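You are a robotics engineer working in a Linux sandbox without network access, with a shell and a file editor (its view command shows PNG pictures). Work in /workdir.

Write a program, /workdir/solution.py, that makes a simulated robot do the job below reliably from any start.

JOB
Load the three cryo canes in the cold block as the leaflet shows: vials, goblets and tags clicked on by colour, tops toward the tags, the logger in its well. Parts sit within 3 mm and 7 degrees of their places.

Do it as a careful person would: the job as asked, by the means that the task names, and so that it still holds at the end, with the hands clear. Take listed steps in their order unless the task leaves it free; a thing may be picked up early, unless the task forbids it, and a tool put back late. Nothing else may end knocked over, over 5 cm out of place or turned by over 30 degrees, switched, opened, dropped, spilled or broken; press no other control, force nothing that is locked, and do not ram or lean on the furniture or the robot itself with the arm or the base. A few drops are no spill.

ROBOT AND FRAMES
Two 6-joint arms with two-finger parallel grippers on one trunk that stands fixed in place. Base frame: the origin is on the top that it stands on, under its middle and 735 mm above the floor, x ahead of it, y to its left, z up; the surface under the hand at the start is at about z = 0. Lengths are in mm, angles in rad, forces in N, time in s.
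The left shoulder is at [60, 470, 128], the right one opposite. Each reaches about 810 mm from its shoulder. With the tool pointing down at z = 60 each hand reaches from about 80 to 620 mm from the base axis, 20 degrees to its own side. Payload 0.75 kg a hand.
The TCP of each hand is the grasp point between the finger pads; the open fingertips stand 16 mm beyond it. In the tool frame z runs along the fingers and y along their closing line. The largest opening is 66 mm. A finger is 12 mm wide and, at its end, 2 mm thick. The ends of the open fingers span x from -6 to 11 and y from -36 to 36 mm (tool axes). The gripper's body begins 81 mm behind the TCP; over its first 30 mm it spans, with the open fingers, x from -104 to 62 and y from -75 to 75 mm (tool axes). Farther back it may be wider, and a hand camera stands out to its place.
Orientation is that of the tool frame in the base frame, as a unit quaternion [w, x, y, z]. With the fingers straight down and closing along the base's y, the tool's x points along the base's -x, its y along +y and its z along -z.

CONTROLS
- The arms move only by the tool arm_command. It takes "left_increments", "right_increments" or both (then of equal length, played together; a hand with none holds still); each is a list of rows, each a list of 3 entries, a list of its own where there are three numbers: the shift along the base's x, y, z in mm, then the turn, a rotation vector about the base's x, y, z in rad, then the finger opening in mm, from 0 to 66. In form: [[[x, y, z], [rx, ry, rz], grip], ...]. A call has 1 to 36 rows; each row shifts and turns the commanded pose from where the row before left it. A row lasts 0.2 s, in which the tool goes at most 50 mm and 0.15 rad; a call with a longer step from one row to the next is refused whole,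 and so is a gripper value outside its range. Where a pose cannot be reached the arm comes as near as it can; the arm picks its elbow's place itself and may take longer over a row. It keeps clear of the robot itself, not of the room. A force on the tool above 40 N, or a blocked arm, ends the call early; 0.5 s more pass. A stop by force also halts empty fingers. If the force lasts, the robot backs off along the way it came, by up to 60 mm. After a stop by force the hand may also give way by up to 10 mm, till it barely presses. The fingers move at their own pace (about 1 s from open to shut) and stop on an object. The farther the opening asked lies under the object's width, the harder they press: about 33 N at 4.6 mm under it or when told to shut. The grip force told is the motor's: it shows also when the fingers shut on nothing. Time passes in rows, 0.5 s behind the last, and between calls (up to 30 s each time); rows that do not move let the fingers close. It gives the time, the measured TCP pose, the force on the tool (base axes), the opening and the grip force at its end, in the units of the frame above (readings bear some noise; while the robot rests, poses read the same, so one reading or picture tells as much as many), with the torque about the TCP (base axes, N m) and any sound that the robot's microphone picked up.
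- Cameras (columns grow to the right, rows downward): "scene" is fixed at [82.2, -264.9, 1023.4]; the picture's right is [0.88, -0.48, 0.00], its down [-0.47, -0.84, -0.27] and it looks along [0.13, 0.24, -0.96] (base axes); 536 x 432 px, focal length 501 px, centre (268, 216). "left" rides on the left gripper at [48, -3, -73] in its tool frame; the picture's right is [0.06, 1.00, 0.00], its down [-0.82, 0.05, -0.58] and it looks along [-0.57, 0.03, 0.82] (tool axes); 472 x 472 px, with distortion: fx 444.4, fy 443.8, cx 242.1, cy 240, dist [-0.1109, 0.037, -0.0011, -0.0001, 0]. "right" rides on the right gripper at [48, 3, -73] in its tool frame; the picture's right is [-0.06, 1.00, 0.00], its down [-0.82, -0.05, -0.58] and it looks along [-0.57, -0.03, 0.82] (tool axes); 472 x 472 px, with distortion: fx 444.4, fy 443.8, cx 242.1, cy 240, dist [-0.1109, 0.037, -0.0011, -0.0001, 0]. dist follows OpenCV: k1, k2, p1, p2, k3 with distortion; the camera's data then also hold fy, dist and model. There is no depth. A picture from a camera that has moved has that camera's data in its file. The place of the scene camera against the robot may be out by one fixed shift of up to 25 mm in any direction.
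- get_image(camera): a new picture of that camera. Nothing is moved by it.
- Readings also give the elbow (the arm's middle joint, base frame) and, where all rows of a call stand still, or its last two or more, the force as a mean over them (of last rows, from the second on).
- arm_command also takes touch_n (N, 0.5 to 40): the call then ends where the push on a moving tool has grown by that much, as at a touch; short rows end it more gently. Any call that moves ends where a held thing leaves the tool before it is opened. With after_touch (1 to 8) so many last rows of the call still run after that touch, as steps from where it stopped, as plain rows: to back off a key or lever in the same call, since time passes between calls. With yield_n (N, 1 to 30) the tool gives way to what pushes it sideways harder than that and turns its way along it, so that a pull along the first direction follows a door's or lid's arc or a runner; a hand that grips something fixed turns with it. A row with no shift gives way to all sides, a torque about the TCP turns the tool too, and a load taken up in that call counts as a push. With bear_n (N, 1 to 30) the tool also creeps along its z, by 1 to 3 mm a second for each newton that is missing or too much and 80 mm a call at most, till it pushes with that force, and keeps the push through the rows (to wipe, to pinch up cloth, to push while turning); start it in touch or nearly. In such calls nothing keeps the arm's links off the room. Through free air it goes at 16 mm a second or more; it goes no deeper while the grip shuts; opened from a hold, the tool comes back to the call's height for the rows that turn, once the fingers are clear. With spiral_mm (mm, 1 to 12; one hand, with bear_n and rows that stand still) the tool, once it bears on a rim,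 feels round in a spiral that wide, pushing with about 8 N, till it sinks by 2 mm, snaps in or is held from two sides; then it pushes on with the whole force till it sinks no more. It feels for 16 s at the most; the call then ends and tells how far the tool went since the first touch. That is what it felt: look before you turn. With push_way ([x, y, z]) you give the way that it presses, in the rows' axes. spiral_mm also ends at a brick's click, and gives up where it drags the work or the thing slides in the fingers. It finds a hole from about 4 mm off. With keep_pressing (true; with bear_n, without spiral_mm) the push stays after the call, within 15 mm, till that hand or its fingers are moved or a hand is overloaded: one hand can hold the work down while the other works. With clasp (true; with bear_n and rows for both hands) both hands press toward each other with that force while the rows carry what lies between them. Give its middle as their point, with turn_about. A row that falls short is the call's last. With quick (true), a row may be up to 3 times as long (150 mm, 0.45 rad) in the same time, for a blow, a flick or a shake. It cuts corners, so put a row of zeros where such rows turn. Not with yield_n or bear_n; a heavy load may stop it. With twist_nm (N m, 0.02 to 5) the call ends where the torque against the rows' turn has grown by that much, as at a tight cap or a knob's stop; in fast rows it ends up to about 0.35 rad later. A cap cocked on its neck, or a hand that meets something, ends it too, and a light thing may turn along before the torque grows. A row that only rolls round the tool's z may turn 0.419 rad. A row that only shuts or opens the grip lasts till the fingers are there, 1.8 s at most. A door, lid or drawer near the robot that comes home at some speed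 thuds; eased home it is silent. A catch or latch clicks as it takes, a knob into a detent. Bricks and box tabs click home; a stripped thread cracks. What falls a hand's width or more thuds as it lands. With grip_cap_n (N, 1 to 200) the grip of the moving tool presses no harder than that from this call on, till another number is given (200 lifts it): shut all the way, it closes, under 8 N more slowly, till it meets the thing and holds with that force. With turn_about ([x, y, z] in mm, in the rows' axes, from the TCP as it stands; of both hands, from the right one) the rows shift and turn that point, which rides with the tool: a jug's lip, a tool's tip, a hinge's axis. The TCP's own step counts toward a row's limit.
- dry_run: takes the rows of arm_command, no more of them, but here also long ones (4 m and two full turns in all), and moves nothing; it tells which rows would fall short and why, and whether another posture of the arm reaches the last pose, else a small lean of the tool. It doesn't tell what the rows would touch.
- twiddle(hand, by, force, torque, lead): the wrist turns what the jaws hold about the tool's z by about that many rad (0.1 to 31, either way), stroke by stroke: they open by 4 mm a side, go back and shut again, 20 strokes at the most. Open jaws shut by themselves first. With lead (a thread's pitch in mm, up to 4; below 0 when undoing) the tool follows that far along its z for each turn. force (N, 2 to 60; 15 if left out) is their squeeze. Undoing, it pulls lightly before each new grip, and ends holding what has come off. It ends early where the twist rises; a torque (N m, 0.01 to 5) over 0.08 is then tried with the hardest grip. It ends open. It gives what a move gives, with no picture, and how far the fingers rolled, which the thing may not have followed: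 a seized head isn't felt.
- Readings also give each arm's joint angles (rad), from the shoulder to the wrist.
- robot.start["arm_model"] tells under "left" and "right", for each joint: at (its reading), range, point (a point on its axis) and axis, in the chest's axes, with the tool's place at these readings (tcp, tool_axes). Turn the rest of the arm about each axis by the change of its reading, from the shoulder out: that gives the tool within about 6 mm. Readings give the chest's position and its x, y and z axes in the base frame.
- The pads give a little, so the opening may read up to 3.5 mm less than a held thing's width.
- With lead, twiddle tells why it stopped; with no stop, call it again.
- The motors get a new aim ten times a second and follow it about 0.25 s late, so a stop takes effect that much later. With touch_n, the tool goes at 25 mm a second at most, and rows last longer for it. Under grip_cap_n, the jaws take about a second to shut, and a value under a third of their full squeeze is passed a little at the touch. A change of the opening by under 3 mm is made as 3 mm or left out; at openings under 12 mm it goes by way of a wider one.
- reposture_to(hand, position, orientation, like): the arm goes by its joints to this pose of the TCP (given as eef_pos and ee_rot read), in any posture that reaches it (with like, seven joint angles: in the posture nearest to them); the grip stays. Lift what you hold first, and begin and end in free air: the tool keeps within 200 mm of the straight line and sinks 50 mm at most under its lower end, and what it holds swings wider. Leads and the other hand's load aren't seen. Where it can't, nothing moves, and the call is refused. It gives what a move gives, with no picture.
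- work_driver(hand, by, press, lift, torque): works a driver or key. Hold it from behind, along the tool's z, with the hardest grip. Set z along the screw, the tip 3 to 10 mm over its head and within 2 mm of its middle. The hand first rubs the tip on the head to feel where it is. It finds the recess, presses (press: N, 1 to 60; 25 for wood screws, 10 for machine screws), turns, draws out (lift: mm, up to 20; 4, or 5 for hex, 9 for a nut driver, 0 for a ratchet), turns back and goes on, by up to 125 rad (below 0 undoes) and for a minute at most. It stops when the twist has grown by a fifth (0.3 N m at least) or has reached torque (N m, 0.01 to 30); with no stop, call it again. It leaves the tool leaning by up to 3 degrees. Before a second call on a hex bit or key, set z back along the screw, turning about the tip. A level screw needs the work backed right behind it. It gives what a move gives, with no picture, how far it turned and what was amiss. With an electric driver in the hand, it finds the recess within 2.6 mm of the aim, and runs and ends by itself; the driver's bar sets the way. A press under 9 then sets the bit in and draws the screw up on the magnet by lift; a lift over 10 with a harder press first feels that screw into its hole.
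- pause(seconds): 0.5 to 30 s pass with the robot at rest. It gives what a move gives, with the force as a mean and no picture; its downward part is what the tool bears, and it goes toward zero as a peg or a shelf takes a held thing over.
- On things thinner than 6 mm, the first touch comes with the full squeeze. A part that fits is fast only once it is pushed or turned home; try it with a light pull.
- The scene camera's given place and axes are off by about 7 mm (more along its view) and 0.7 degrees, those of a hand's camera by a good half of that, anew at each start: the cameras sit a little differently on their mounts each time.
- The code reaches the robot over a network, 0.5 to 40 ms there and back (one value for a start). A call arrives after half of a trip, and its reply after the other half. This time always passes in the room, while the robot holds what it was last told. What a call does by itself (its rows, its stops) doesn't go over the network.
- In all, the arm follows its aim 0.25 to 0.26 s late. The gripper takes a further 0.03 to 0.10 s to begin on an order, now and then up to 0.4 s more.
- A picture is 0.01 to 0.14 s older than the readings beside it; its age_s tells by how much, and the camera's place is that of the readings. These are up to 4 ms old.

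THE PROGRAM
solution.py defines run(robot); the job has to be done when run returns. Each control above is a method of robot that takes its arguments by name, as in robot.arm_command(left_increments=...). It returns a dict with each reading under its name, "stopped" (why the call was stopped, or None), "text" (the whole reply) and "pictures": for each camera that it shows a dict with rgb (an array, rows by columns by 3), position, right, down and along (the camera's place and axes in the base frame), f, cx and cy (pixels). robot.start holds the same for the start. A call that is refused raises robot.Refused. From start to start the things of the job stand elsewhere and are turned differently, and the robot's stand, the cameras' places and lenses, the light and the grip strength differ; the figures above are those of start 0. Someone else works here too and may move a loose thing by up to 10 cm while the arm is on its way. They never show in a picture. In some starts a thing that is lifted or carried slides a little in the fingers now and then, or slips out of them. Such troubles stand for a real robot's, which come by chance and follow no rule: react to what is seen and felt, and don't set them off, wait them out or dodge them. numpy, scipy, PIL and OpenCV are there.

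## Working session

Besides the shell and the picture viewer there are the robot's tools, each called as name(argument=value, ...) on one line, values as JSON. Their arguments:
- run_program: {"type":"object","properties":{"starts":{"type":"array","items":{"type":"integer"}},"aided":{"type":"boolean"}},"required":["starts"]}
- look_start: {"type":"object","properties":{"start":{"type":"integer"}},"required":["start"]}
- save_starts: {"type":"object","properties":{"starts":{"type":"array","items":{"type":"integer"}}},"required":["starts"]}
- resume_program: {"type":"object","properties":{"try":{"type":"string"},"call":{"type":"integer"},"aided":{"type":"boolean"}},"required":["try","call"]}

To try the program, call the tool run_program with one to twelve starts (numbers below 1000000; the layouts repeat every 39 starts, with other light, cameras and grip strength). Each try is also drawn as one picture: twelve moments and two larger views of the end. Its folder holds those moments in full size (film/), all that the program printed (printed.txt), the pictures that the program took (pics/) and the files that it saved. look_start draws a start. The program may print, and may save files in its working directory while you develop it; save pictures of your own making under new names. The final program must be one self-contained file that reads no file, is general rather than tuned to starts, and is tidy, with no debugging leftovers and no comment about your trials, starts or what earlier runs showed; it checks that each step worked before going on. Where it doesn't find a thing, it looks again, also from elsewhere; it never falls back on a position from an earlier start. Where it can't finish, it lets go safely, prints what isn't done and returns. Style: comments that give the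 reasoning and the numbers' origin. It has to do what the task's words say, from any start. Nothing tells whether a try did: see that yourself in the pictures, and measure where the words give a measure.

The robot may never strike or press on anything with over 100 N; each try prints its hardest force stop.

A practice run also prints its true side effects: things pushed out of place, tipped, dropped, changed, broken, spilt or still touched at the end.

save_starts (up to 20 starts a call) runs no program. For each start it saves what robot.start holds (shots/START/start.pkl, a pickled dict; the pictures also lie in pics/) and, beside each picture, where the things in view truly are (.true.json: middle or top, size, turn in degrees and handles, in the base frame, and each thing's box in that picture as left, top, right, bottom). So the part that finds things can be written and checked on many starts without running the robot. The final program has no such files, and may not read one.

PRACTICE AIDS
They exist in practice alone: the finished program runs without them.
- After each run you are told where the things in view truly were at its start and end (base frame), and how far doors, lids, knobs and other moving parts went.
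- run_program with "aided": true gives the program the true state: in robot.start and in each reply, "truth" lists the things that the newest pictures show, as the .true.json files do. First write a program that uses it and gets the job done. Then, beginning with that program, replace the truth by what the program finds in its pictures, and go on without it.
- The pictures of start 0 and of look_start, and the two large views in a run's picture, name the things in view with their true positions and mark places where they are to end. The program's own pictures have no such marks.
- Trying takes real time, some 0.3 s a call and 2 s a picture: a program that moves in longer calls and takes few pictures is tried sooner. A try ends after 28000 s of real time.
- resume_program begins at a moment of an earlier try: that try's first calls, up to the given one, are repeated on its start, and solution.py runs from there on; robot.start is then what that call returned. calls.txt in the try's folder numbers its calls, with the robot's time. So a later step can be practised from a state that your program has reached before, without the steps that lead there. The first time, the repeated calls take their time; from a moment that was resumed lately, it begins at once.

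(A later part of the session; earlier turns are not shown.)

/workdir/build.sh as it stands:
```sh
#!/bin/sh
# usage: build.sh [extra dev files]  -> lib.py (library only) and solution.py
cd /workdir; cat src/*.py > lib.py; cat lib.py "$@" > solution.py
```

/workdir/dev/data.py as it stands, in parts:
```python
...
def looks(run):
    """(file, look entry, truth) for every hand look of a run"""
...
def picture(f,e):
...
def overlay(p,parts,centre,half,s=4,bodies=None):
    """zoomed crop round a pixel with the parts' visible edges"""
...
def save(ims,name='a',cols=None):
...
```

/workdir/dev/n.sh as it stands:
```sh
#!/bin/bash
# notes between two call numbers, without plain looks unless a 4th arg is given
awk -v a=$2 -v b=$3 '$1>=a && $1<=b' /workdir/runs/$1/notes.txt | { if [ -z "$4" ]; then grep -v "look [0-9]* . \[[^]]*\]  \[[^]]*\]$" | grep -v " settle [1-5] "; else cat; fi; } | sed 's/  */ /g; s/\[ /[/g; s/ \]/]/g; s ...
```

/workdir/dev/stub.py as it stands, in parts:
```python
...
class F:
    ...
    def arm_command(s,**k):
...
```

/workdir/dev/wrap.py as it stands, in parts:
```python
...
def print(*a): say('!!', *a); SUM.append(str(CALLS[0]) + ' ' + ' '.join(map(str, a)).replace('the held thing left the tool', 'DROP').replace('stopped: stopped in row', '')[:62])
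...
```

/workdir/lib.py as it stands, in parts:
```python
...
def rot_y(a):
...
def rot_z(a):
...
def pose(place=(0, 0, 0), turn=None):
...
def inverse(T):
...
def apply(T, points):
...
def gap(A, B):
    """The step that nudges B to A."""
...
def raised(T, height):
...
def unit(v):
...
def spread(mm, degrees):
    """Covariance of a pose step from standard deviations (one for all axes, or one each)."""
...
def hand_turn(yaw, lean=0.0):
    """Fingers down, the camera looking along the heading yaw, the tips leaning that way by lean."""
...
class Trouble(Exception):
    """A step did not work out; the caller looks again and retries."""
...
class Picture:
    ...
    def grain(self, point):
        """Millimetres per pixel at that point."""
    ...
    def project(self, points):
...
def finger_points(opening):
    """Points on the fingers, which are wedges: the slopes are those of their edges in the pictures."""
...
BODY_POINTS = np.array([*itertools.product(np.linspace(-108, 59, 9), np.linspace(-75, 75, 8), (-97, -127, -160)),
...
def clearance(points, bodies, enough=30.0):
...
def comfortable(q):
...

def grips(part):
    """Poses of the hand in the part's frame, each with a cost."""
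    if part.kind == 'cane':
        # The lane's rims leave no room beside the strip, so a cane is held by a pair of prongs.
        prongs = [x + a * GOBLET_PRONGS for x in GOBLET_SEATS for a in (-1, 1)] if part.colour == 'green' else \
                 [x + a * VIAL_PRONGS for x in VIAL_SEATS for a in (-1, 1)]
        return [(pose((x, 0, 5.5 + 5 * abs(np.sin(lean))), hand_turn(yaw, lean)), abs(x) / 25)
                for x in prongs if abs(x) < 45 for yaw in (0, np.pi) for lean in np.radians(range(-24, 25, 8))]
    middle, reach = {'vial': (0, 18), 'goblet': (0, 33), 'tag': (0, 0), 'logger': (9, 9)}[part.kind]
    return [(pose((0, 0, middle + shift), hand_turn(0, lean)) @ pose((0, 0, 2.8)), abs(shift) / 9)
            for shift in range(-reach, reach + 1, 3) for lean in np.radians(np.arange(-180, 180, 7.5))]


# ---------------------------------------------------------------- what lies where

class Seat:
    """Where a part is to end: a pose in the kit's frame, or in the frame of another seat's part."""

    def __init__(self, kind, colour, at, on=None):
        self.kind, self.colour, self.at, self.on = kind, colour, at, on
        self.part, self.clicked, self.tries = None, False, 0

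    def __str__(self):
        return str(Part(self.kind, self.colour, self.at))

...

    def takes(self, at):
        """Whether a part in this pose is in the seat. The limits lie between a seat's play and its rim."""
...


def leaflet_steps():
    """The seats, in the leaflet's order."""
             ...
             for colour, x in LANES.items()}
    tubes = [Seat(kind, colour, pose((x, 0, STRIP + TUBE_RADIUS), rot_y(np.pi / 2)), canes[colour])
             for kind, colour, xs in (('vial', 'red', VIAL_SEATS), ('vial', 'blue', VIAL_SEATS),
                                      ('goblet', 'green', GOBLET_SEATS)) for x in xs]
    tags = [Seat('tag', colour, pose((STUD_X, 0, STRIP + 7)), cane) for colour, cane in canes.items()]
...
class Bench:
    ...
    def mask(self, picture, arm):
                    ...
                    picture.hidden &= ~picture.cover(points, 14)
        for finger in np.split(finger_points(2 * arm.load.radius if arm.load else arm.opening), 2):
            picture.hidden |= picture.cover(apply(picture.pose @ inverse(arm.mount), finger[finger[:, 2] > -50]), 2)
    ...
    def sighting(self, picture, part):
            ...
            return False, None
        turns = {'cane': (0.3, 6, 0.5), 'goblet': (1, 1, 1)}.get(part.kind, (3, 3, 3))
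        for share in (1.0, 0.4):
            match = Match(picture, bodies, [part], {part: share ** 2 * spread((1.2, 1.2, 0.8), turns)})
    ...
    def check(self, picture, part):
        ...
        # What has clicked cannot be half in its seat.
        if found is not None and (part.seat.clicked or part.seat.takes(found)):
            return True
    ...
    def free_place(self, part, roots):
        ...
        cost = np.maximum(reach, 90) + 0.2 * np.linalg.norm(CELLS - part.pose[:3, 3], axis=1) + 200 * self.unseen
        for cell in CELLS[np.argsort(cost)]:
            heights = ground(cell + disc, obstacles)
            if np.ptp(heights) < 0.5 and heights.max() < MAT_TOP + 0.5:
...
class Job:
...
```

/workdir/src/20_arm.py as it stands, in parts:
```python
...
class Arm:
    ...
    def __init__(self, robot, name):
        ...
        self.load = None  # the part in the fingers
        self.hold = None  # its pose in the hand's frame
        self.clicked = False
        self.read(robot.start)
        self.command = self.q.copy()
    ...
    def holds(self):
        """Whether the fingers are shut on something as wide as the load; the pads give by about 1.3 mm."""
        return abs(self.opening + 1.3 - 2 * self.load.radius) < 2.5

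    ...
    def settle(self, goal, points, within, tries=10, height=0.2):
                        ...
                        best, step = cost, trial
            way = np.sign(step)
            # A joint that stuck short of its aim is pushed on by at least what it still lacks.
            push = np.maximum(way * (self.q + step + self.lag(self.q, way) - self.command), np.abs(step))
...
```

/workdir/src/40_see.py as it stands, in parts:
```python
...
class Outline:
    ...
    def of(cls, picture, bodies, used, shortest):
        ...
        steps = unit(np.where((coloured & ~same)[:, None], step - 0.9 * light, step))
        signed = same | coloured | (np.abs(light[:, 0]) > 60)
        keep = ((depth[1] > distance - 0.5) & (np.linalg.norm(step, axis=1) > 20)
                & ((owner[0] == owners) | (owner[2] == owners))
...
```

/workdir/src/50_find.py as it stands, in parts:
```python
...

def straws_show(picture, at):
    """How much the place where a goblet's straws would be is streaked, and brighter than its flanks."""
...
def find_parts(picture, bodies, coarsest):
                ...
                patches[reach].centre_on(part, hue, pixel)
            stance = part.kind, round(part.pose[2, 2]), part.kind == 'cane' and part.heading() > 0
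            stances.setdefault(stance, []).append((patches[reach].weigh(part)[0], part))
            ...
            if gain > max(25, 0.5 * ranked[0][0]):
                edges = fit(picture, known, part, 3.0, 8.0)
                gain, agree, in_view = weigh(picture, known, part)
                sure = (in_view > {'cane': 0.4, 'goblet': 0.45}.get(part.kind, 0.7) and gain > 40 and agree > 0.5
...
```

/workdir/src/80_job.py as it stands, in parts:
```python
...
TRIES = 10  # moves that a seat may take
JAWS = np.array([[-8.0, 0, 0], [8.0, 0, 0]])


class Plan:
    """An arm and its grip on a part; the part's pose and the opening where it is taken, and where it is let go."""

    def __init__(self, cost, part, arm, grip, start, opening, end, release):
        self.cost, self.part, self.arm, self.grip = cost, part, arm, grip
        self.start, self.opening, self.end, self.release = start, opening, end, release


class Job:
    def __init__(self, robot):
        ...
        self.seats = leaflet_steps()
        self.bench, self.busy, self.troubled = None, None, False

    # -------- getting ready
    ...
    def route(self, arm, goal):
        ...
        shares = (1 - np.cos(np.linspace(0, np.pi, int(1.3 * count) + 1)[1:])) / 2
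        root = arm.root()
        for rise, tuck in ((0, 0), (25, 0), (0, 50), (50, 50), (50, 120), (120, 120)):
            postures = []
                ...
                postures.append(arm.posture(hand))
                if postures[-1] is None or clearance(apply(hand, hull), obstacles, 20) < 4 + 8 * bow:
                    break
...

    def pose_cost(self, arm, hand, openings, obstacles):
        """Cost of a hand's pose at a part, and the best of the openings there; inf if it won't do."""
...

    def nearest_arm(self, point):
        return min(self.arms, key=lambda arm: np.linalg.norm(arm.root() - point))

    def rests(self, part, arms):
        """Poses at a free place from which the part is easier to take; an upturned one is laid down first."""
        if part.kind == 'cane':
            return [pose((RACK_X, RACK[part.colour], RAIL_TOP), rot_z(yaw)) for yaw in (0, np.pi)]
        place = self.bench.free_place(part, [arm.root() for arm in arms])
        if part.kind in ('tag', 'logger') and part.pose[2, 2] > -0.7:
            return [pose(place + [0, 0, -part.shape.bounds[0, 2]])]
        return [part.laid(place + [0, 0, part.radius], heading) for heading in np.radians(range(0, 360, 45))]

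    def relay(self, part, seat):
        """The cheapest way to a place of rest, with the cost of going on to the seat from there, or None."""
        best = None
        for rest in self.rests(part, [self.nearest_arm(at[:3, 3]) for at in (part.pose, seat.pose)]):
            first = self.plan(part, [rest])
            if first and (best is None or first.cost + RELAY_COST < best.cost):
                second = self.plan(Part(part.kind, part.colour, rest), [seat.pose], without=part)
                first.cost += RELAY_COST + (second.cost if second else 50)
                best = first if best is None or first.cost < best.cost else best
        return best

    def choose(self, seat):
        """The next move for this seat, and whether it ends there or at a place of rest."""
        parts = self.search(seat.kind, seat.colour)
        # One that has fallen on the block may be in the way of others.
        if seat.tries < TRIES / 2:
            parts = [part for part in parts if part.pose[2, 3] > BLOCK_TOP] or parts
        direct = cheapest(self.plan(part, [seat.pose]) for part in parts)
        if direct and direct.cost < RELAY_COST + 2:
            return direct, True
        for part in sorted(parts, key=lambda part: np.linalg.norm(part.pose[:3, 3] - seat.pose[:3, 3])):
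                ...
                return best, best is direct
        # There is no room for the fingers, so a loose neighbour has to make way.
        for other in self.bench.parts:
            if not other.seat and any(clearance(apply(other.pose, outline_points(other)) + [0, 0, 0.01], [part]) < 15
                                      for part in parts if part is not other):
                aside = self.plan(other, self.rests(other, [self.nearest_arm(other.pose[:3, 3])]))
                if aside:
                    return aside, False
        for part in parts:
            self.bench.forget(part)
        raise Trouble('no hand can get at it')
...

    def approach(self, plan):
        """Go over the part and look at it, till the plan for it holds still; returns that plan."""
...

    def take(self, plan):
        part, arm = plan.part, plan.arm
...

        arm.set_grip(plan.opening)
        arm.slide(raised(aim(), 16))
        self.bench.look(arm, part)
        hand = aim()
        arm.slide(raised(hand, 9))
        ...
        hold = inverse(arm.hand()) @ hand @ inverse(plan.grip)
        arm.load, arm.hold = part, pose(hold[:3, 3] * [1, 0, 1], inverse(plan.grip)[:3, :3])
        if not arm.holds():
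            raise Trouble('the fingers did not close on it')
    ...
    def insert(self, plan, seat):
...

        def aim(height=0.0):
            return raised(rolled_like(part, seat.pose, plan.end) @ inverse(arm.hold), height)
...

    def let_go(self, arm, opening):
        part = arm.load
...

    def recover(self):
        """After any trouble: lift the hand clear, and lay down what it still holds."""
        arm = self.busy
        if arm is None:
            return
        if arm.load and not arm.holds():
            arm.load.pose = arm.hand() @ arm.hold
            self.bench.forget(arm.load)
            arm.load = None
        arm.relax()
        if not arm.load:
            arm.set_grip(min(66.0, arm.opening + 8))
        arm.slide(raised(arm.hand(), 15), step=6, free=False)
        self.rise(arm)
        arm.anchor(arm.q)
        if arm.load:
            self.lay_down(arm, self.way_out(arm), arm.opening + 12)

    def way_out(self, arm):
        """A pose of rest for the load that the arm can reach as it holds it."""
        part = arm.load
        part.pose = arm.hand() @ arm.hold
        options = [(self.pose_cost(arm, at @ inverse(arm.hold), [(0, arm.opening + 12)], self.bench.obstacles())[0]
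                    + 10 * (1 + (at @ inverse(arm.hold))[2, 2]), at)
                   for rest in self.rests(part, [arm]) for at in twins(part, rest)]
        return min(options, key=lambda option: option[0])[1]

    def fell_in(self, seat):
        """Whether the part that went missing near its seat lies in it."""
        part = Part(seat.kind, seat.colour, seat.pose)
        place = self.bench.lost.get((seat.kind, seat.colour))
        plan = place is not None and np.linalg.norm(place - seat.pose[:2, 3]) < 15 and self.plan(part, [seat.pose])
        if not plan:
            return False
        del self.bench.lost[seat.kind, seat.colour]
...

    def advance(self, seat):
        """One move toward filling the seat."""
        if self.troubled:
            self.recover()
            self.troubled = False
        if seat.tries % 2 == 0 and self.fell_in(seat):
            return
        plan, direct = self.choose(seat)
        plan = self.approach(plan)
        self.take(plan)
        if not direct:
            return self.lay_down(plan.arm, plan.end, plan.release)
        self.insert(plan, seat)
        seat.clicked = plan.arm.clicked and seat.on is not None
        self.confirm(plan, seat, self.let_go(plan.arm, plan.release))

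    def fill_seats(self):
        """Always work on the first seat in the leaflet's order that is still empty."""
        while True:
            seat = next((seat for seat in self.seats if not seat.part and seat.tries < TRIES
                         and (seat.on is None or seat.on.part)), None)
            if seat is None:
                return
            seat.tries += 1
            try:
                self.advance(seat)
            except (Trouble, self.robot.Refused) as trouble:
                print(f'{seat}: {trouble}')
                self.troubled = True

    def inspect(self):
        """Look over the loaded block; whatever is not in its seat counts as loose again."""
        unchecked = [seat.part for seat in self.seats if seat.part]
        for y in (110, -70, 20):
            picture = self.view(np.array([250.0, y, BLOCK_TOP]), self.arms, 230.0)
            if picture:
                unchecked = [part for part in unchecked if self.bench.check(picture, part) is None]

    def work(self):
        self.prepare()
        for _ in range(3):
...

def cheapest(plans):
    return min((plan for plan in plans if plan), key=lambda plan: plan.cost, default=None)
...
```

```bash
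cd /workdir; diff runs/013_start5/solution.py solution.py | head -40; W=200 dev/n.sh 013_start0 952 1060 all; grep -n "== logger" runs/013_start5/notes.txt | cut -c1-100
```

```text
952 look 191 r [203. 155. 64.] [0. 0.3 -0.2]
952 sighting red tag [0.1 -1.2 -0.4 0.5 0.1 -0.]
952 == blue tag [241. 156.] left from [365. 165. 15.] cost 0.3 direct [0. 0. -2.8] 29 lean [0, 0] t 1843 0.0
955 look 192 l [364. 165. 66.] [0.2 -0.6 -0.]
958 look 193 l [364. 167. 29.] UNLOCATED [-0. 0. -0.]
963 settle 3 1.4 [-1.1 0.5 -0.4]
968 look 194 l [236. 157. 68.] [-0.3 0.2 0.4] hold 0.59 [-0.8 0.1 -3.3] [0.3 0.1 -89.7] 
970 look 195 l [239. 157. 47.] [-0.1 -0.2 -0.2] hold 0.62 [-2.6 -0. -0.6] [4.7 0.1 -85.3] 
980 settle 10 0.9 [-0. 0.5 -0.4]
981 look 196 l [239. 160. 50.] [0. 0. 0.] hold 0.64 [-2.6 -0. -0.5] [4.6 0. -85.4] 
991 settle 10 0.9 [-0.1 0.5 -0.3]
993 press 8.0 calls 1 F [1. -1.7 14.3] moved [0.2 -0.4 -0.1] at [240.6 155.5 44.8]
994 look 197 l [240. 158. 44.] [0.1 0.1 -0.1] hold 0.63 [-2.7 -0. -0.5] [4.7 0. -85.3] 
997 look 198 l [239. 160. 52.] [0. 0. -0.2] hold 0.66 [-2.8 -0. -0.4] [5.5 0.1 -84.5] 
1000 settle 3 0.3 [0.2 0.2 -0.3]
1001 look 199 l [240. 160. 50.] [-0.2 -0. 0.2] hold 0.66 [-2.9 -0. -0.3] [6.1 -0. -83.9] 
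1002 press 8.0 calls 0 F [-5.6 13.9 6.8] moved [0. 0. 0.] at [242.3 156. 44.7]
1003 look 200 l [241. 159. 45.] [-0. 0.1 -0.1] hold 0.62 [-2.9 -0. -0.3] [6.2 -0.1 -83.8] 
1006 look 201 l [240. 160. 52.] [0.3 -0.1 0.1] hold 0.68 [-2.9 0. -0.3] [6.2 -0.2 -83.8] 
1007 look 202 l [240. 160. 52.] [0.1 -0.3 0.5] hold 0.67 [-3. 0. -0.2] [6.4 -0.2 -83.6] 
1008 press 8.0 calls 0 F [-0.9 2.9 12.7] moved [0. 0. 0.] at [240.8 158.1 45.1]
1013 press 34.0 calls 5 F [0.4 1.6 34.1] moved [-2. 4.3 -11.3] at [238.8 162.5 33.7]
1015 look 203 l [238. 166. 34.] [-0.4 0.4 -0.5] hold 0.64 [3. 0. -0.6] [-0.2 -0.2 -89.8] 
1018 look 204 l [242. 156. 51.] [0.2 -0.1 -0.1] hold 0.63 [4.7 0. -2.7] [-6.5 -0.3 -83.5] 
1028 settle 10 1.4 [0.9 -1. 0.3]
1029 look 205 l [244. 152. 49.] [0. 0.3 -0.1] hold 0.52 [4.7 0. -2.7] [-6.5 -0.3 -83.5] 
1039 settle 10 1.1 [-0. -0.5 0.2]
1041 press 8.0 calls 1 F [2.2 -5.7 9.5] moved [-0.5 0.5 -0.1] at [240.4 157.1 41.1]
1046 STOPPED stopped in row 5 (left hand): the force on the tool passed its limit at 40 N (the readings are from after the stop)
1051 look 206 l [244. 146. 74.] [-0.2 -0.1 0.1]
1051 sighting blue tag False
1051 !! blue tag: it is not in its place
1057 look 207 l [241. 157. 65.] [-0.1 -0.1 0.2]
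1057 sighting blue tag False
1059 look 208 l [187. 175. 203.] [0.2 0.3 -0.2] +blue tag[257. 155. 37.] +blue vial[273. 220. 14.]
1059 == blue tag [240. 157.] left from [379. 241. 14.] cost 0.4 RELAY [380. 440. 6.] [2.8 0. 3.] 26 lean [0, 0] t 1956 8.3
243:535 == logger [ 308. -105.] right from [434. -30.  30.] cost 1.0 direct [0.4 0.  6.2] 31 lean [7
301:584 == logger [ 308. -105.] right from [303. -98.  64.] cost 0.3 direct [0.  0.  6.2] 31 lean [2
```

```bash
cd /workdir/dev; export OMP_NUM_THREADS=1; cat > pic.py <<'E'
from data import *
# run:look[:x,y,z,half] ... ; O=0 hides the overlay
ims=[]; size=int(os.environ.get('S',400))
for a in sys.argv[1:]:
    w=a.split(':')
    run='0'+w[0].replace('_','_start'); f,e,t=looks(run)[int(w[1])]; p=picture(f,e); p.hidden[:]=False
    P=[Part(*y[:3]) for y in e['parts']]+([Part(*e['load'])] if e['load'] else []); B=[KIT,LEAFLET]+P
    if len(w)>2 and w[2].startswith('L'): c=p.project(P[-1].pose[:3,3]); h=int(w[2][1:])
    elif len(w)>2: x,y,z,h=map(float,w[2].split(',')); c=p.project(np.array([x,y,z])); h=int(h)
    else: c,h=(236,236),236
    s=max(1,round(size/2/h)); im=overlay(p,[q for q in P if len(w)<4],c,(h,h),s,B); im=cv2.resize(im,(size,size),interpolation=cv2.INTER_AREA)
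    cv2.putText(im,w[1],(4,16),0,.5,(255,255,255),1); ims.append(im)
save(ims,cols=min(1200//size,len(ims)))
E
python pic.py 13_0:193:365,165,15,70 13_0:194:L70 13_0:195:L70 13_0:196:L70 13_0:197:L70 13_0:203:L70; python calls.py 013_start0 966 972 tag; python calls.py 013_start0 990 997 tag
```

```text
966 l 1865.2 cmd [-1.2  2.1 42.2] 5 0 pos [368.0, 63.1, 84.5] F [0.8, 0.8, -5.7] open 14.6 32.7  
967 l 1867.1 cmd [-129.1   -8.6   -8.8] 7 0 pos [240.4, 53.6, 84.3] F [5.8, -12.6, -1.0] open 14.6 32.8  
968 img
969 l 1868.8 cmd [  3.1   2.2 -32.5] 4 0 pos [242.8, 53.7, 64.1] F [0.5, -1.3, 3.9] open 14.6 33.2  
970 img
971 l 1869.9 cmd [ 1.   1.9 14.9] 1 0 pos [244.1, 56.1, 65.8] F [5.0, -11.6, -2.0] open 14.6 32.6  
972 l 1870.7 cmd [-1.3 -0.5 -0.1] 1 0 pos [242.7, 56.5, 66.0] F [3.8, -8.7, -4.1] open 14.6 32.7  
990 l 1883.7 cmd [0. 0. 0.] 1 0 pos [243.2, 56.2, 66.6] F [-1.2, 4.5, -0.1] open 14.6 33.1  
991 l 1884.5 cmd [0. 0. 0.] 1 0 pos [243.2, 56.2, 66.6] F [-2.1, 4.5, 1.1] open 14.6 32.7  
992 l 1886.4 cmd [-0.4 -4.5 -9.5] 7 0 pos [243.8, 54.3, 61.2] F [-3.5, 10.6, 6.1] open 14.6 32.8  
993 l 1888.0 cmd [-1.6  3.3 -5.2] 5 0 pos [244.0, 53.8, 61.1] F [1.4, -2.2, 13.7] open 14.6 32.8  
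994 img
995 l 1889.4 cmd [ 1.5 -0.3  6.6] 2 0 pos [244.1, 53.8, 61.2] F [0.5, -2.7, 9.7] open 14.6 33.1  
996 l 1890.4 cmd [ 3.1 -2.4 24.7] 2 0 pos [243.4, 55.8, 69.0] F [0.1, -0.6, -6.5] open 14.6 33.1  
997 img
```

View /workdir/v/a.png

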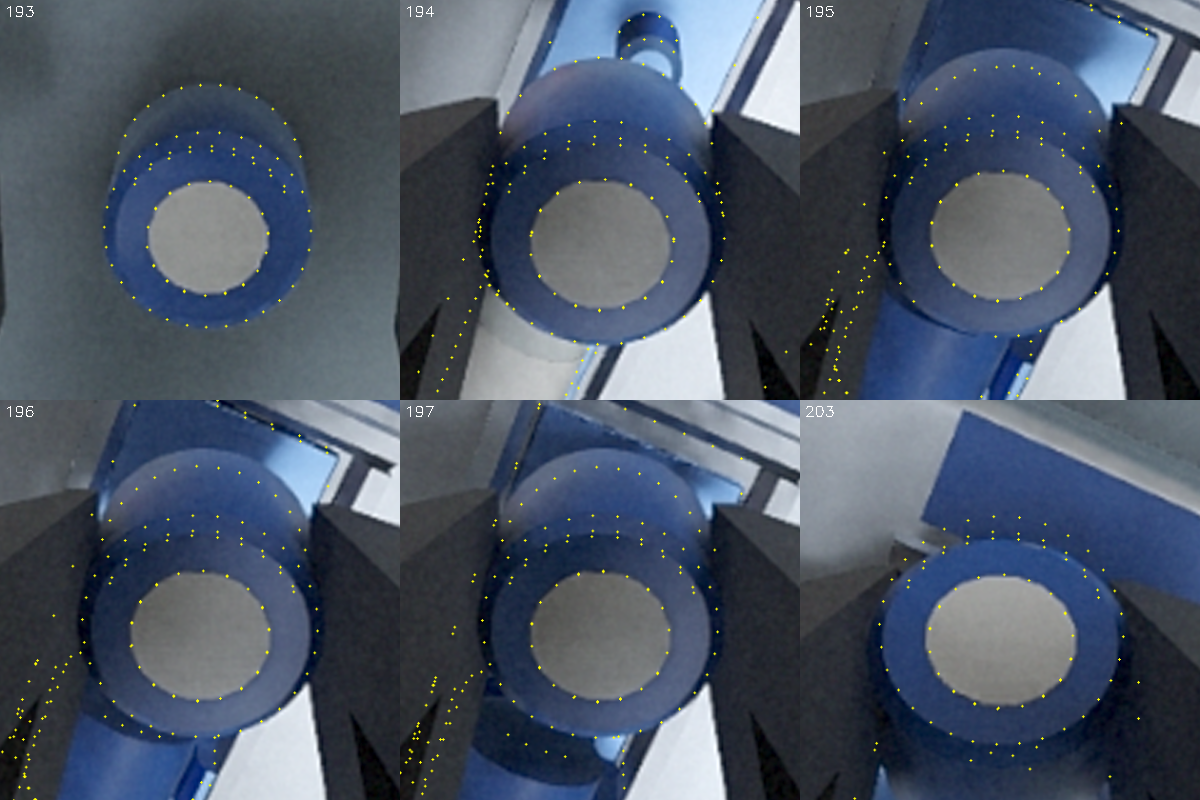

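```bash
cd /workdir; grep -n '!!' runs/013_start23/notes.txt | head -4 | cut -c1-120; W=220 dev/n.sh 013_start23 205 262 all | head -40; grep '!!' runs/013_start3/notes.txt | cut -c1-150
```

```text
99:232 !! red vial: it has slid in the fingers
100:235 !! red vial: no free way for the left arm
101:238 !! red vial: no free way for the left arm
102:241 !! red vial: no free way for the left arm
205 look 43 l [205. -37. 67.] [0. -0.2 -1.] hold 0.88 [-6.4 0.1 -3.3] [82.2 0.2 -7.8] [0. -0.3 0.9]
207 look 44 l [205. -36. 49.] [0.1 -0.1 0.6] hold 0.91 [-6.6 0.1 -3.] [82.4 0.3 -7.6] [0.1 0.5 0.5]
209 settle 2 0.5 [-0.4 0. -1.8]
210 look 45 l [205. -35. 44.] [-0. 0.1 -0.6] hold 0.84 [-6.6 0.1 -3.1] [82.4 0.1 -7.6] [0.2 0.6 1.5]
212 press 8.0 calls 1 F [-0.7 -0. 7.4] moved [0. 0.3 -0.4] at [205.5 -41.2 36.5]
214 heard snap
214 press 34.0 calls 2 F [1.3 -6.4 24.4] clicked moved [-0.1 0.9 -0.2] at [205.4 -40.4 36.3]
220 look 46 l [207. -34. 66.] [0.1 -0.2 0.1]
220 sighting red vial [-0. 1.9 -0.6 0.5 -0. -0.1]
220 sighting red cane [-0.3 -0.2 -0.4 0.1 0.1 -0.1]
220 == red vial [205. -95.] left from [489. 322. 11.] cost 4.7 direct [-2.6 0. 7.9] 26 lean [8, 23] t 292 1.4
222 look 47 l [483. 326. 64.] [0. -0.3 0.3]
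225 look 48 l [482. 325. 27.] UNLOCATED [-0. 0. 0.]
232 look 49 l [204. -86. 66.] [0.3 0.1 -0.3] hold 0.84 [-10.1 0.1 -0.8] [66.7 -0. -23.3] [-0.2 0.8 1.5]
232 !! red vial: it has slid in the fingers
235 !! red vial: no free way for the left arm
238 !! red vial: no free way for the left arm
241 !! red vial: no free way for the left arm
244 !! red vial: no free way for the left arm
247 !! red vial: no free way for the left arm
250 !! red vial: no free way for the left arm
253 !! red vial: no free way for the left arm
256 !! red vial: no free way for the left arm
257 !! red vial: out of the left arm's reach
258 !! blue vial: out of the left arm's reach
259 !! blue vial: out of the left arm's reach
260 !! blue vial: out of the left arm's reach
261 !! blue vial: out of the left arm's reach
262 !! blue vial: out of the left arm's reach
69 !! green cane: the right arm was stopped: stopped in row 2 (right hand): the held thing left the tool; the commanded pose is now the measured one
389 !! blue vial: it has slid in the fingers
392 !! blue vial: no free way for the left arm
395 !! blue vial: no free way for the left arm
477 !! green goblet tamped True
560 !! green tag: it is no longer where it was
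639 !! green tag: it has slid in the fingers
772 !! Not done: the logger at y = [ 308. -105.]
```

```bash
cd /workdir/dev; export OMP_NUM_THREADS=1; cat > t30.py <<'E'
from data import *
class R:
    start=pickle.load(open('/workdir/shots/23/start.pkl','rb'))
f,e,t=looks('013_start23')[49]
job=Job(R); cal=Calibration(pose((0,-e['dy'],0)),spread(1,1)); job.bench=Bench(R,cal)
for a in job.arms: a.calibration=cal; a.mount=e['mount']
job.bench.parts=[Part(*y[:3]) for y in e['parts']]; job.bench.unseen[:]=False
arm=job.arms[0]; arm.q=e['q']; arm.opening=e['opening']; arm.load=Part(*e['load']); arm.hold=inverse(e['pose']@inverse(e['mount']))@e['load'][2]
print(arm.hold, arm.hand())
part=arm.load
for rest in job.rests(part,[arm]):
    for at in twins(part,rest):
        h=at@inverse(arm.hold)
        if h[2,2]<0: print(h[:3,3],job.pose_cost(arm,h,[(0,23)],job.bench.obstacles()),arm.posture(h), job.route(arm,job.lifted(arm,h)) is not None)
E
python t30.py
```

```text
[[ -0.4    0.     0.92 -10.13]
 [ -0.     1.    -0.     0.07]
 [ -0.92  -0.    -0.4   -0.77]
 [  0.     0.     0.     1.  ]] [[ -0.06   1.    -0.   207.14]
 [  0.93   0.06  -0.37 -83.34]
 [ -0.37  -0.02  -0.93  66.22]
 [  0.     0.     0.     1.  ]]
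[128.99  40.06   1.66] (inf, None) [ 1.27  0.66  1.35  0.4   1.29 -2.02] True
[126.31  46.4    1.66] (inf, None) [ 1.28  0.46  1.71  0.49  0.83 -1.39] False
[119.94  48.99   1.66] (inf, None) [ 1.42  0.35  1.89  0.13  0.49 -0.25] False
[113.6   46.31   1.66] (inf, None) [ 1.58  0.41  1.8  -0.46  0.69  1.11] False
[111.01  39.94   1.66] (inf, None) [ 1.64  0.59  1.47 -0.45  1.14  1.84] False
[113.69  33.6    1.66] (inf, None) [ 1.58  0.81  1.07 -0.28  1.56  2.41] False
[120.06  31.01   1.66] (inf, None) None False
[126.4   33.69   1.66] (inf, None) [ 1.35  0.87  0.95  0.21  1.67 -2.6 ] False
```

```bash
cd /workdir; cp -r src src_bak13; python - <<'E'
import re
def sub(path, old, new, count=1):
    s=open(path).read()
    assert s.count(old)>=1, (path, old[:60])
    assert count!=1 or s.count(old)==1, ('many', path, old[:60])
    open(path,'w').write(s.replace(old,new))
A='src/20_arm.py'; S='src/40_see.py'; F='src/50_find.py'; R='src/60_room.py'; B='src/70_bench.py'; J='src/80_job.py'
# arm
sub(A,"""        self.hold = None  # its pose in the hand's frame
""","""        self.hold = None  # its pose in the hand's frame
        self.width = None  # its width between the fingers
""")
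sub(A,"abs(self.opening + 1.3 - 2 * self.load.radius) < 2.5","abs(self.opening + 1.3 - self.width) < 2.5")
sub(A,"""            way = np.sign(step)
            # A joint that stuck""","""            if best > 0.9 * error @ error:
                return np.linalg.norm(error)
            way = np.sign(step)
            # A joint that stuck""")
# edges between two things of one hue may run either way
sub(S,"""        signed = same | coloured | (np.abs(light[:, 0]) > 60)
""","""        # Shade can make either of two things of one colour the darker.
        alike = (HUE_OF[material[0]] == HUE_OF[material[2]]) & (HUE_OF[material[0]] != GREY)
        signed = same | ~alike & (coloured | (np.abs(light[:, 0]) > 60))
""")
# canes: ends by colour
sub(F,'''def straws_show(picture, at):''','''def cane_shift(picture, bodies, cane):
    """How far along itself a cane has to move to cover just what shows its colour, and whether an end is seen.

    Its prongs repeat along it, so edges alone would also fit some centimetres off.
    """
    along, eye = np.arange(-435.0, 436), picture.pose[:3, 3]
    points = apply(cane.pose, [[x, y, STRIP] for y in (-7.4, -3, 3, 7.4) for x in along])
    pixels, rays = picture.project(points), unit(points - eye)
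    depth, material, _, _ = cast(eye, rays, [body for body in bodies if body is not cane])
    shown = (picture.shows(pixels) & (rays @ picture.pose[:3, 2] > 0.6)
             & (depth > np.linalg.norm(points - eye, axis=1) - 5))
    seen = picture.at(picture.hues, pixels)
    gains = ((AGREE[MATERIAL[cane.colour + ' cane'], seen] - AGREE[material, seen]) * shown).reshape(4, -1).mean(0)
    totals = np.convolve(gains, np.ones(291), 'valid') - 0.002 * np.abs(along[145:-145])
    best = totals.argmax()
    return along[145 + best], totals[best] - totals[np.abs(np.arange(len(totals)) - best) > 10].max() > 2.5


def fit_cane(picture, bodies, cane):
    """Place a cane by its ends, and turn it the way that its prongs fit better; returns the share of edges found."""
    fit(picture, bodies, cane, 3.0, 8.0)
    shift, pinned = cane_shift(picture, bodies, cane)
    start, tries = cane.pose @ pose((shift, 0, 0)), []
    for turn in (0, np.pi):
        cane.pose = start @ pose(turn=rot_z(turn))
        tries.append((fit(picture, bodies, cane, 1.2, 2.0), cane.pose))
    edges, cane.pose = max(tries, key=lambda t: t[0])
    return edges * pinned


def straws_show(picture, at):''')
sub(F,"""                edges = fit(picture, known, part, 3.0, 8.0)
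""","""                edges = fit_cane(picture, known, part) if part.kind == 'cane' else fit(picture, known, part, 3.0, 8.0)
""")
sub(F,"stance = part.kind, round(part.pose[2, 2]), part.kind == 'cane' and part.heading() > 0","stance = part.kind, round(part.pose[2, 2])")
E
sed -n 1,12p dev/t13.py; ls dev
```

```text
from data import *
import time
def all_truth(run):
    dy=shift_of(run); T=[]
    for f,e,t in looks(run):
        for q in (true_part(x,dy) for x in t):
            if q and not any(o.kind==q.kind and np.linalg.norm(o.pose[:3,3]-q.pose[:3,3])<4 for o in T): T.append(q)
    return T
def scene_of(run):
    dy=shift_of(run); f=f'/workdir/runs/{run}/pics/003_scene.png'; p=Picture(loadpic(f)); p.rgb=loadpic(f)['rgb']; p.hide_robot(); p.pose=pose((0,-dy,0))@p.pose
    B=[KIT,LEAFLET]+racked_canes(); m=Match(p,B,[KIT]+B[2:],{p:spread(12,.7)}); return p,m.score
def report(p,found,T,lim):
A_left.npy
A_right.npy
Es.pkl
Ts.pkl
ba.pkl
ba.py
base.py
calls.py
colours.npy
data.py
e1.py
e2.py
fing.py
kit.py
n.sh
pic.py
show.py
stub.py
survey.py
t1.py
t10.py
t11.py
t12.py
t13.py
t14.py
t15.py
t16.py
t17.py
t18.py
t19.py
t2.py
t20.py
t21.py
t3.py
t30.py
t4.py
t5.py
t6.py
t7.py
t8.py
t9.py
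vis.py
wrap.py
x1.py
```

```bash
cd /workdir; cat > dev/ed.py <<'E'
def sub(path, old, new, count=1):
    s=open(path).read()
    assert s.count(old)>=1, (path, old[:60])
    assert count!=1 or s.count(old)==1, ('many', path, old[:60])
    open(path,'w').write(s.replace(old,new))
def between(path, a, b, new):
    """replace from the start of a up to (not including) b"""
    s=open(path).read(); assert s.count(a)==1,(s.count(a),a); i=s.index(a); j=s.index(b,i+1) if b else len(s)
    open(path,'w').write(s[:i]+new+s[j:])
H,A,M,S,F,R,B,J=['/workdir/src/'+n+'.py' for n in '10_head 20_arm 30_model 40_see 50_find 60_room 70_bench 80_job'.split()]
E
PYTHONPATH=dev python - <<'E'
from ed import *
between(R,'def grips(part):',None,'''def grips(part):
    """Poses of the hand in the part's frame, each with the width that it grips and a cost."""
    width = 2 * part.radius
    if part.kind == 'cane':
        # The lane's rims leave no room beside the strip, so a cane is held by a pair of prongs.
        prongs = [x + a * GOBLET_PRONGS for x in GOBLET_SEATS for a in (-1, 1)] if part.colour == 'green' else \\
                 [x + a * VIAL_PRONGS for x in VIAL_SEATS for a in (-1, 1)]
        return [(pose((x, 0, 5.5 + 5 * abs(np.sin(lean))), hand_turn(yaw, lean)), width, abs(x) / 25)
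                for x in prongs if abs(x) < 45 for yaw in (0, np.pi) for lean in np.radians(range(-24, 25, 8))]
    # The fingertips reach 2.8 mm past the axis; a part that lies in a narrow place allows only less.
    middle, reach = {'vial': (0, 18), 'goblet': (0, 33), 'tag': (0, 0), 'logger': (9, 9)}[part.kind]
    across = [(pose((0, 0, middle + shift), hand_turn(0, lean)) @ pose((0, 0, depth)), width, abs(shift) / 9 + extra)
              for shift in range(-reach, reach + 1, 3) for lean in np.radians(np.arange(-180, 180, 7.5))
              for depth, extra in ((2.8, 0), (1.2, 3)) if not (extra and (part.stands or shift % 6))]
    if part.stands or part.kind == 'goblet':
        return across
    # Where there is no room beside it, it can be taken by its ends.
    length = np.ptp(part.shape.bounds[:, 2])
    return across + [(pose(turn=rot_y(np.pi / 2) @ rot_z(yaw) @ rot_y(lean)) @ pose((0, 0, 1.2)), length, 5)
                     for yaw in (np.pi / 2, -np.pi / 2) for lean in np.radians(range(-24, 25, 12))]
''')
sub(B,"finger_points(2 * arm.load.radius if arm.load else arm.opening)","finger_points(arm.width if arm.load else arm.opening)")
between(B,'    def takes(self, at):','def leaflet_steps','''    def takes(self, at, grain):
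        """Whether a part that was seen in this pose, at so many mm a pixel, is in the seat.

        The limits lie between a seat's play and its rim; the logger is either in its well or far off.
        """
        off, blur = inverse(self.pose) @ at, max(1.0, grain / 0.35)
        if self.kind == 'cane':
            aside = np.abs(apply(off, [[-145, 0, 0], [145, 0, 0]])[:, 1]).max()
            return aside < 1.7 * blur and abs(off[0, 3]) < 2.2 * blur and abs(off[1, 2]) < 0.08 * blur
        mm, degrees = (5.0, 15) if self.kind == 'logger' else (2.8, 7)
        return np.linalg.norm(off[:3, 3]) < mm and off[2, 2] > np.cos(np.radians(degrees))


''')
sub(B,"part.seat.takes(found)):","part.seat.takes(found, picture.grain(found[:3, 3]))):")
sub(B,"""        turns = {'cane': (0.3, 6, 0.5), 'goblet': (1, 1, 1)}.get(part.kind, (3, 3, 3))
""","""        if part.kind == 'cane':
            shift, pinned = cane_shift(picture, bodies, part)
            if pinned and abs(shift) > 6:
                return True, None
        turns = {'cane': (0.3, 6, 0.5), 'goblet': (1, 1, 1)}.get(part.kind, (3, 3, 3))
""")
sub(B,"""        for cell in CELLS[np.argsort(cost)]:
""","""        # The gripper's body needs room beside the pole and in front of the leaflet.
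        cost += 500 * ((np.linalg.norm(CELLS - self.calibration.base[:3, 3], axis=1) < 180) | (CELLS[:, 0] > 450))
        for cell in CELLS[np.argsort(cost)]:
""")

# ---- job
between(J,'class Plan:','class Job:','''class Plan:
    """An arm's grip on a part, with the part's pose and the opening where it is taken and where it is let go."""

    def __init__(self, cost, part, arm, grip, width, start, opening, end, release):
        self.cost, self.part, self.arm, self.grip, self.width = cost, part, arm, grip, width
        self.start, self.opening, self.end, self.release = start, opening, end, release


''')
sub(J,"""        self.bench, self.busy, self.troubled = None, None, False
""","""        self.bench = None
        self.busy = None  # the arm that is not parked
        self.troubled = False
        self.failures = []  # poses of the hand in which taking a part went wrong
        self.taken_at = None  # where the part in the fingers lay
""")
sub(J,"""        root = arm.root()
        for rise, tuck""","""        root, least = arm.root(), min(4.0, clearance(apply(start, hull), obstacles) - 1)
        for rise, tuck""")
sub(J,"obstacles, 20) < 4 + 8 * bow:","obstacles, 20) < least + 8 * bow:")
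between(J,'    def pose_cost(','    def nearest_arm','''    def pose_cost(self, arm, hand, width, openings, obstacles):
        """Cost of a hand's pose at a part that wide, and the best of the openings there; inf if it won't do."""
        def crowding(opening, enough):
            points = apply(hand, finger_points(opening))
            if clearance(points, obstacles, 3) < 0.3:
                return np.inf
            # With the fingers a little higher, what counts is the room beside them, not that under them.
            return 0.35 * (enough - min(clearance(points + [0, 0, up], obstacles, enough) for up in (1.5, 15))) ** 2

        postures = [arm.posture(hand), arm.posture(raised(hand, max(20.0, CARRY + 15 - hand[2, 3])))]
        if not all(comfortable(q) for q in postures):
            return np.inf, None
        cost = max(np.maximum(0, 1 - np.minimum(q - PLAN_LOWEST, PLAN_HIGHEST - q) / 0.3).sum() for q in postures)
        cost += 2 * crowding(width, 3)
        if cost == np.inf or min(clearance(apply(raised(hand, up), BODY_POINTS), obstacles) for up in (0, 40)) < 8:
            return np.inf, None
        # The fingers pass through the narrower openings on their way.
        best = np.inf, None
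        for gap_mm, extra in openings:
            crowded = crowding(width + gap_mm, 4)
            if crowded == np.inf:
                break
            best = min(best, (cost + extra + crowded, width + gap_mm), key=lambda b: b[0])
        return best

    def setback(self, hand):
        """A grip that went wrong is dearer next time, and so, by less, is any other grip there."""
        offs = [gap(hand, failed) for failed in self.failures]
        return sum((np.linalg.norm(off[:3]) < 25) + 2.5 * (np.linalg.norm(off * [1, 1, 1, 25, 25, 25]) < 8)
                   for off in offs)

    def plan(self, part, goals, without=None):
        """The cheapest way for either arm to take the part to one of the goals, or None."""
        obstacles = self.bench.obstacles(without or part)

        def lean_cost(hand):
            return (np.degrees(np.arccos(np.clip(-hand[2, 2], -1, 1))) / 16) ** 2

        def best_twin(arm, poses, grip, width, taking):
            root = arm.root()
            options = []
            for at in poses:
                hand = at @ grip
                if hand[2, 2] < -0.6:
                    # Of equals, take the one in which the camera looks away from the shoulder.
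                    facing = unit(hand[:2, 3] - root[:2]) @ hand[:2, 0]
                    options.append((lean_cost(hand) + 0.15 * (1 + facing) + (taking and self.setback(hand)), at))
            best = np.inf, None, None
            for floor, at in sorted(options, key=lambda option: option[0]):
                if floor < best[0]:
                    cost, opening = self.pose_cost(arm, at @ grip, width, TAKING if taking else RELEASING, obstacles)
                    best = min(best, (floor + cost, at, opening), key=lambda b: b[0])
            return best

        starts, ends = twins(part, part.pose), [at for goal in goals for at in twins(part, goal)]
        ranked = []
        for grip, width, cost in grips(part):
            leans = [min(lean_cost(at @ grip) for at in poses[:2] + poses[-2:]) for poses in (starts, ends)]
            if max(leans) < 11:
                ranked.append((cost + sum(leans), cost + leans[1], cost, grip, width))
        best = Plan(np.inf, *[None] * 8)
        for floor, put_floor, cost, grip, width in sorted(ranked, key=lambda r: r[0]):
            for arm in self.arms:
                if floor < best.cost:
                    take, start, opening = best_twin(arm, starts, grip, width, True)
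                    if take + put_floor < best.cost:
                        put, end, release = best_twin(arm, ends, grip, width, False)
                        total = cost + take + put + 0.3 * (arm is not self.busy)
                        if total < best.cost:
                            best = Plan(total, part, arm, grip, width, start, opening, end, release)
        return best if best.arm else None

''')
sub(J,"JAWS = np","""# How much wider than the part the fingers may be opened, from narrow to wide, and what each costs.
TAKING = ((3, 6.0), (6, 1.5), (9, 0.5), (13, 0.0))
RELEASING = ((3, 3.0), (6, 1.5), (9, 0.5), (13, 0.0))
JAWS = np""")
between(J,'    def rests(self, part, arms):','    def choose(','''    def rests(self, part, arms):
        """Poses at a free place from which the part is easier to take.

        A tag or the logger is stood up there if it can be; one that is upturned has to lie first.
        """
        if part.kind == 'cane':
            return [pose((RACK_X, RACK[part.colour], RAIL_TOP), rot_z(yaw)) for yaw in (0, np.pi)]
        place = self.bench.free_place(part, [arm.root() for arm in arms])
        standing = [pose(place + [0, 0, -part.shape.bounds[0, 2]])] if part.kind in ('tag', 'logger') else []
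        if standing and part.pose[2, 2] > 0.7:
            return standing
        return standing + [part.laid(place + [0, 0, part.radius], heading) for heading in np.radians(range(0, 360, 45))]

    def relay(self, part, seat):
        """The cheapest way to a place of rest, with the cost of going on to the seat from there, or None."""
        best, onward = None, []
        for rest in self.rests(part, [self.nearest_arm(at[:3, 3]) for at in (part.pose, seat.pose)]):
            second = self.plan(Part(part.kind, part.colour, rest), [seat.pose], without=part)
            onward.append((RELAY_COST + (second.cost if second else 50), rest))
        for cost, rest in sorted(onward, key=lambda option: option[0]):
            first = self.plan(part, [rest])
            if first:
                first.cost += cost
                best = cheapest([best, first])
            if best and best.cost < cost + 4:
                break
        return best

''')
between(J,'        # There is no room for the fingers','        for part in parts:\n            self.bench.forget','''        # There is no room for the fingers, so a loose neighbour has to make way.
        for other in self.bench.parts:
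            if not other.seat and any(part.shape.distance(apply(inverse(part.pose) @ other.pose, outline_points(other)))
                                      .min() < 15 for part in parts if part is not other):
                aside = self.plan(other, self.rests(other, [self.nearest_arm(other.pose[:3, 3])]))
                if aside:
                    return aside, False
''')
between(J,'    def approach(self, plan):','    def take(','''    def lookout(self, plan):
        """The hand's pose over the part, drawn back so that the camera has all of the part in view."""
        arm, hand = plan.arm, plan.start @ plan.grip
        above = self.lifted(arm, hand)
        camera = above @ arm.mount
        ray = camera[:3, :3] @ [0, -0.2, 1]
        back = raised(above, 0)
        back[:3, 3] += hand[:3, 3] - camera[:3, 3] - ray * (hand[2, 3] - camera[2, 3]) / ray[2]
        free = comfortable(arm.posture(back)) and clearance(apply(back, self.hull(arm, 66)), self.bench.obstacles()) > 10
        return back if free else above

    def approach(self, plan):
        """Go over the part and look at it, till the plan for it holds still; returns that plan."""
        part, goal = plan.part, plan.end
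        for _ in range(4):
            arm = plan.arm
            arm.grip = 66.0
            self.travel(arm, self.lookout(plan))
            self.bench.look(arm, part)
            if part not in self.bench.parts:
                raise Trouble('it is no longer where it was')
            plan = self.plan(part, [goal])
            if plan is None:
                raise Trouble('it lies otherwise than it seemed')
            way = gap(self.lookout(plan), arm.hand())
            if plan.arm is arm and part.grain < 0.5 and np.linalg.norm(way * [1, 1, 0.3, 40, 40, 40]) < 15:
                return plan
        raise Trouble('it could not be made out')

''')
sub(J,"""        arm.set_grip(plan.opening)
        arm.slide(raised(aim(), 16))
""","""        arm.set_grip(plan.opening)
        arm.slide(self.lifted(arm, aim()))
        arm.slide(raised(aim(), 16))
""")
sub(J,"""        arm.load, arm.hold = part, pose(hold[:3, 3] * [1, 0, 1], inverse(plan.grip)[:3, :3])
""","""        arm.load, arm.width, self.taken_at = part, plan.width, plan.start
        arm.hold = pose(hold[:3, 3] * [1, 0, 1], inverse(plan.grip)[:3, :3])
""")
between(J,'        def aim(height=0.0):','    def let_go(','''        def aim(height=0.0, ahead=0.0):
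            return raised(rolled_like(part, seat.pose, plan.end) @ inverse(arm.hold) @ pose((ahead, 0, 0)), height)

        self.travel(arm, self.lifted(arm, aim()))
        self.watch(arm, cane)
        arm.clicked = False
        # One camera leaves most doubt along the hand's x, so further tries feel about that way.
        for attempt, ahead in enumerate((0, 0, 1.5, -1.5, 2.8, -2.8)):
            if clearance(apply(aim(2), finger_points(arm.width)), self.bench.obstacles(), 3) < 0:
                raise Trouble('it has slid in the fingers')
            arm.slide(aim(ENTRY[part.kind] + 1, ahead), step=8)
            for _ in range(2):
                self.watch(arm, cane)
                arm.settle(aim(ENTRY[part.kind], ahead), apply(arm.hold, marks), 0.8)
            arm.slide(aim(0, ahead), step=3, free=False, rest=2)
            arm.press(TOUCH)
            excess = arm.hand()[2, 3] - aim()[2, 3] - PERCHED[part.kind]
            # A part that has slid down in the fingers seems a little perched, so it gets its push as well.
            if cane and excess < (1.0 if attempt >= 2 else 0):
                arm.press_home(FIRM)
            if arm.clicked or excess < 0:
                return
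            self.watch(arm, cane)
            arm.relax()
        raise Trouble('it did not go into its place')

''')
between(J,'    def recover(self):','    def fell_in(','''    def recover(self):
        """After any trouble: lift the hand clear, and lay down what it still holds."""
        arm = self.busy
        if arm is None or not self.troubled:
            return
        arm.relax()
        if arm.load and not arm.holds():
            arm.load.pose = arm.hand() @ arm.hold
            self.bench.forget(arm.load)
            arm.load = None
        if not arm.load:
            arm.set_grip(min(66.0, arm.opening + 8))
        if self.lifted(arm, arm.hand())[2, 3] > arm.hand()[2, 3] + 15:
            arm.slide(raised(arm.hand(), 15), step=6, free=False)
        self.rise(arm)
        arm.anchor(arm.q)
        if arm.load:
            self.lay_down(arm, *self.way_out(arm))
        self.troubled = False

    def way_out(self, arm):
        """A pose of rest that the arm can reach as it holds its load, else the one it came from; and the opening."""
        part, obstacles = arm.load, self.bench.obstacles()
        part.pose = arm.hand() @ arm.hold
        options = [(30.0, self.taken_at, arm.width + 6)]
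        for rest, up in itertools.product(self.rests(part, [arm]), (0, 2, 4)):
            for at in twins(part, raised(rest, up)):
                hand = at @ inverse(arm.hold)
                if hand[2, 2] < -0.6:
                    cost, opening = self.pose_cost(arm, hand, arm.width, RELEASING, obstacles)
                    options.append((cost + up + 10 * (1 + hand[2, 2]), at, opening))
        return min(options, key=lambda option: option[0])[1:]

''')
between(J,'    def advance(self, seat):','def cheapest','''    def advance(self, seat):
        """One move toward filling the seat."""
        if self.fell_in(seat):
            return
        plan, direct = self.choose(seat)
        try:
            plan = self.approach(plan)
            self.take(plan)
        except Trouble:
            self.failures.append(plan.start @ plan.grip)
            raise
        if not direct:
            return self.lay_down(plan.arm, plan.end, plan.release)
        self.insert(plan, seat)
        seat.clicked = plan.arm.clicked and seat.on is not None
        self.confirm(plan, seat, self.let_go(plan.arm, plan.release))

    def attempt(self, name, step, *arguments):
        """Do a step from a safe state; returns whether it went through."""
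        try:
            self.recover()
            step(*arguments)
        except (Trouble, self.robot.Refused) as trouble:
            print(f'{name}: {trouble}')
            self.troubled = True
            return False
        return True

    def fill(self, seats):
        """Always work on the first of these seats that is still empty, then look all of them over."""
        for _ in range(4):
            while seat := next((seat for seat in seats if not seat.part and seat.tries < TRIES
                                and (seat.on is None or seat.on.part)), None):
                seat.tries += 1
                self.attempt(seat, self.advance, seat)
            filled = [seat.part for seat in seats]
            if self.attempt('looking over the block', self.inspect) and filled == [seat.part for seat in seats]:
                return

    def inspect(self):
        """Look over the block; whatever is not in its seat counts as loose again."""
        for y in (120, -80):
            picture = self.view(np.array([250.0, y, BLOCK_TOP]), self.arms, 230.0)
            for seat in self.seats:
                if picture and seat.part:
                    self.bench.check(picture, seat.part)

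    def withdraw(self):
        """Leave the hands empty and clear of everything."""
        if any(self.attempt('withdrawing', lambda: self.busy and self.park(self.busy)) for _ in range(3)):
            return
        arm = self.busy
        if arm.load:
            # No place of rest could be reached, so the load is let down on whatever is under it.
            self.robot.arm_command(**{arm.name + '_increments': [[[0, 0, -8], [0, 0, 0], 0]] * 20}, touch_n=10)
            opening = min(66.0, arm.opening + 10)
            self.robot.arm_command(**{arm.name + '_increments': [[[0, 0, 0], [0, 0, 0], opening]]
                                      + [[[0, 0, 10], [0, 0, 0], opening]] * 8})

    def work(self):
        if any(self.attempt('finding the kit', self.prepare) for _ in range(3)):
            self.fill(self.seats[:len(LANES)])
            self.fill(self.seats)
            self.withdraw()
        for seat in self.seats:
            if not seat.part:
                print(f'Not done: the {seat} is not in its place.')
            elif seat.on and not seat.clicked:
                print(f'Not done: the {seat} lies in its place, but was not heard to click.')


''')
sub(B,"""    def __init__(self, kind, colour, at, on=None):
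        self.kind, self.colour, self.at, self.on = kind, colour, at, on
""","""    def __init__(self, kind, colour, at, on=None, number=None):
        self.kind, self.colour, self.at, self.on, self.number = kind, colour, at, on, number
""")
sub(B,"return str(Part(self.kind, self.colour, self.at))","return str(Part(self.kind, self.colour, self.at)) + (f' no. {self.number}' if self.number else '')")
sub(B,"rot_y(np.pi / 2)), canes[colour])","rot_y(np.pi / 2)), canes[colour], number)")
sub(B,"GOBLET_SEATS)) for x in xs]","GOBLET_SEATS)) for number, x in enumerate(xs, 1)]")
E
grep -n "fell_in" -A18 src/80_job.py | sed -n 1,22p >/dev/null; ./build.sh dev/wrap.py; python -c "import lib"
```

```text
(no output)
```

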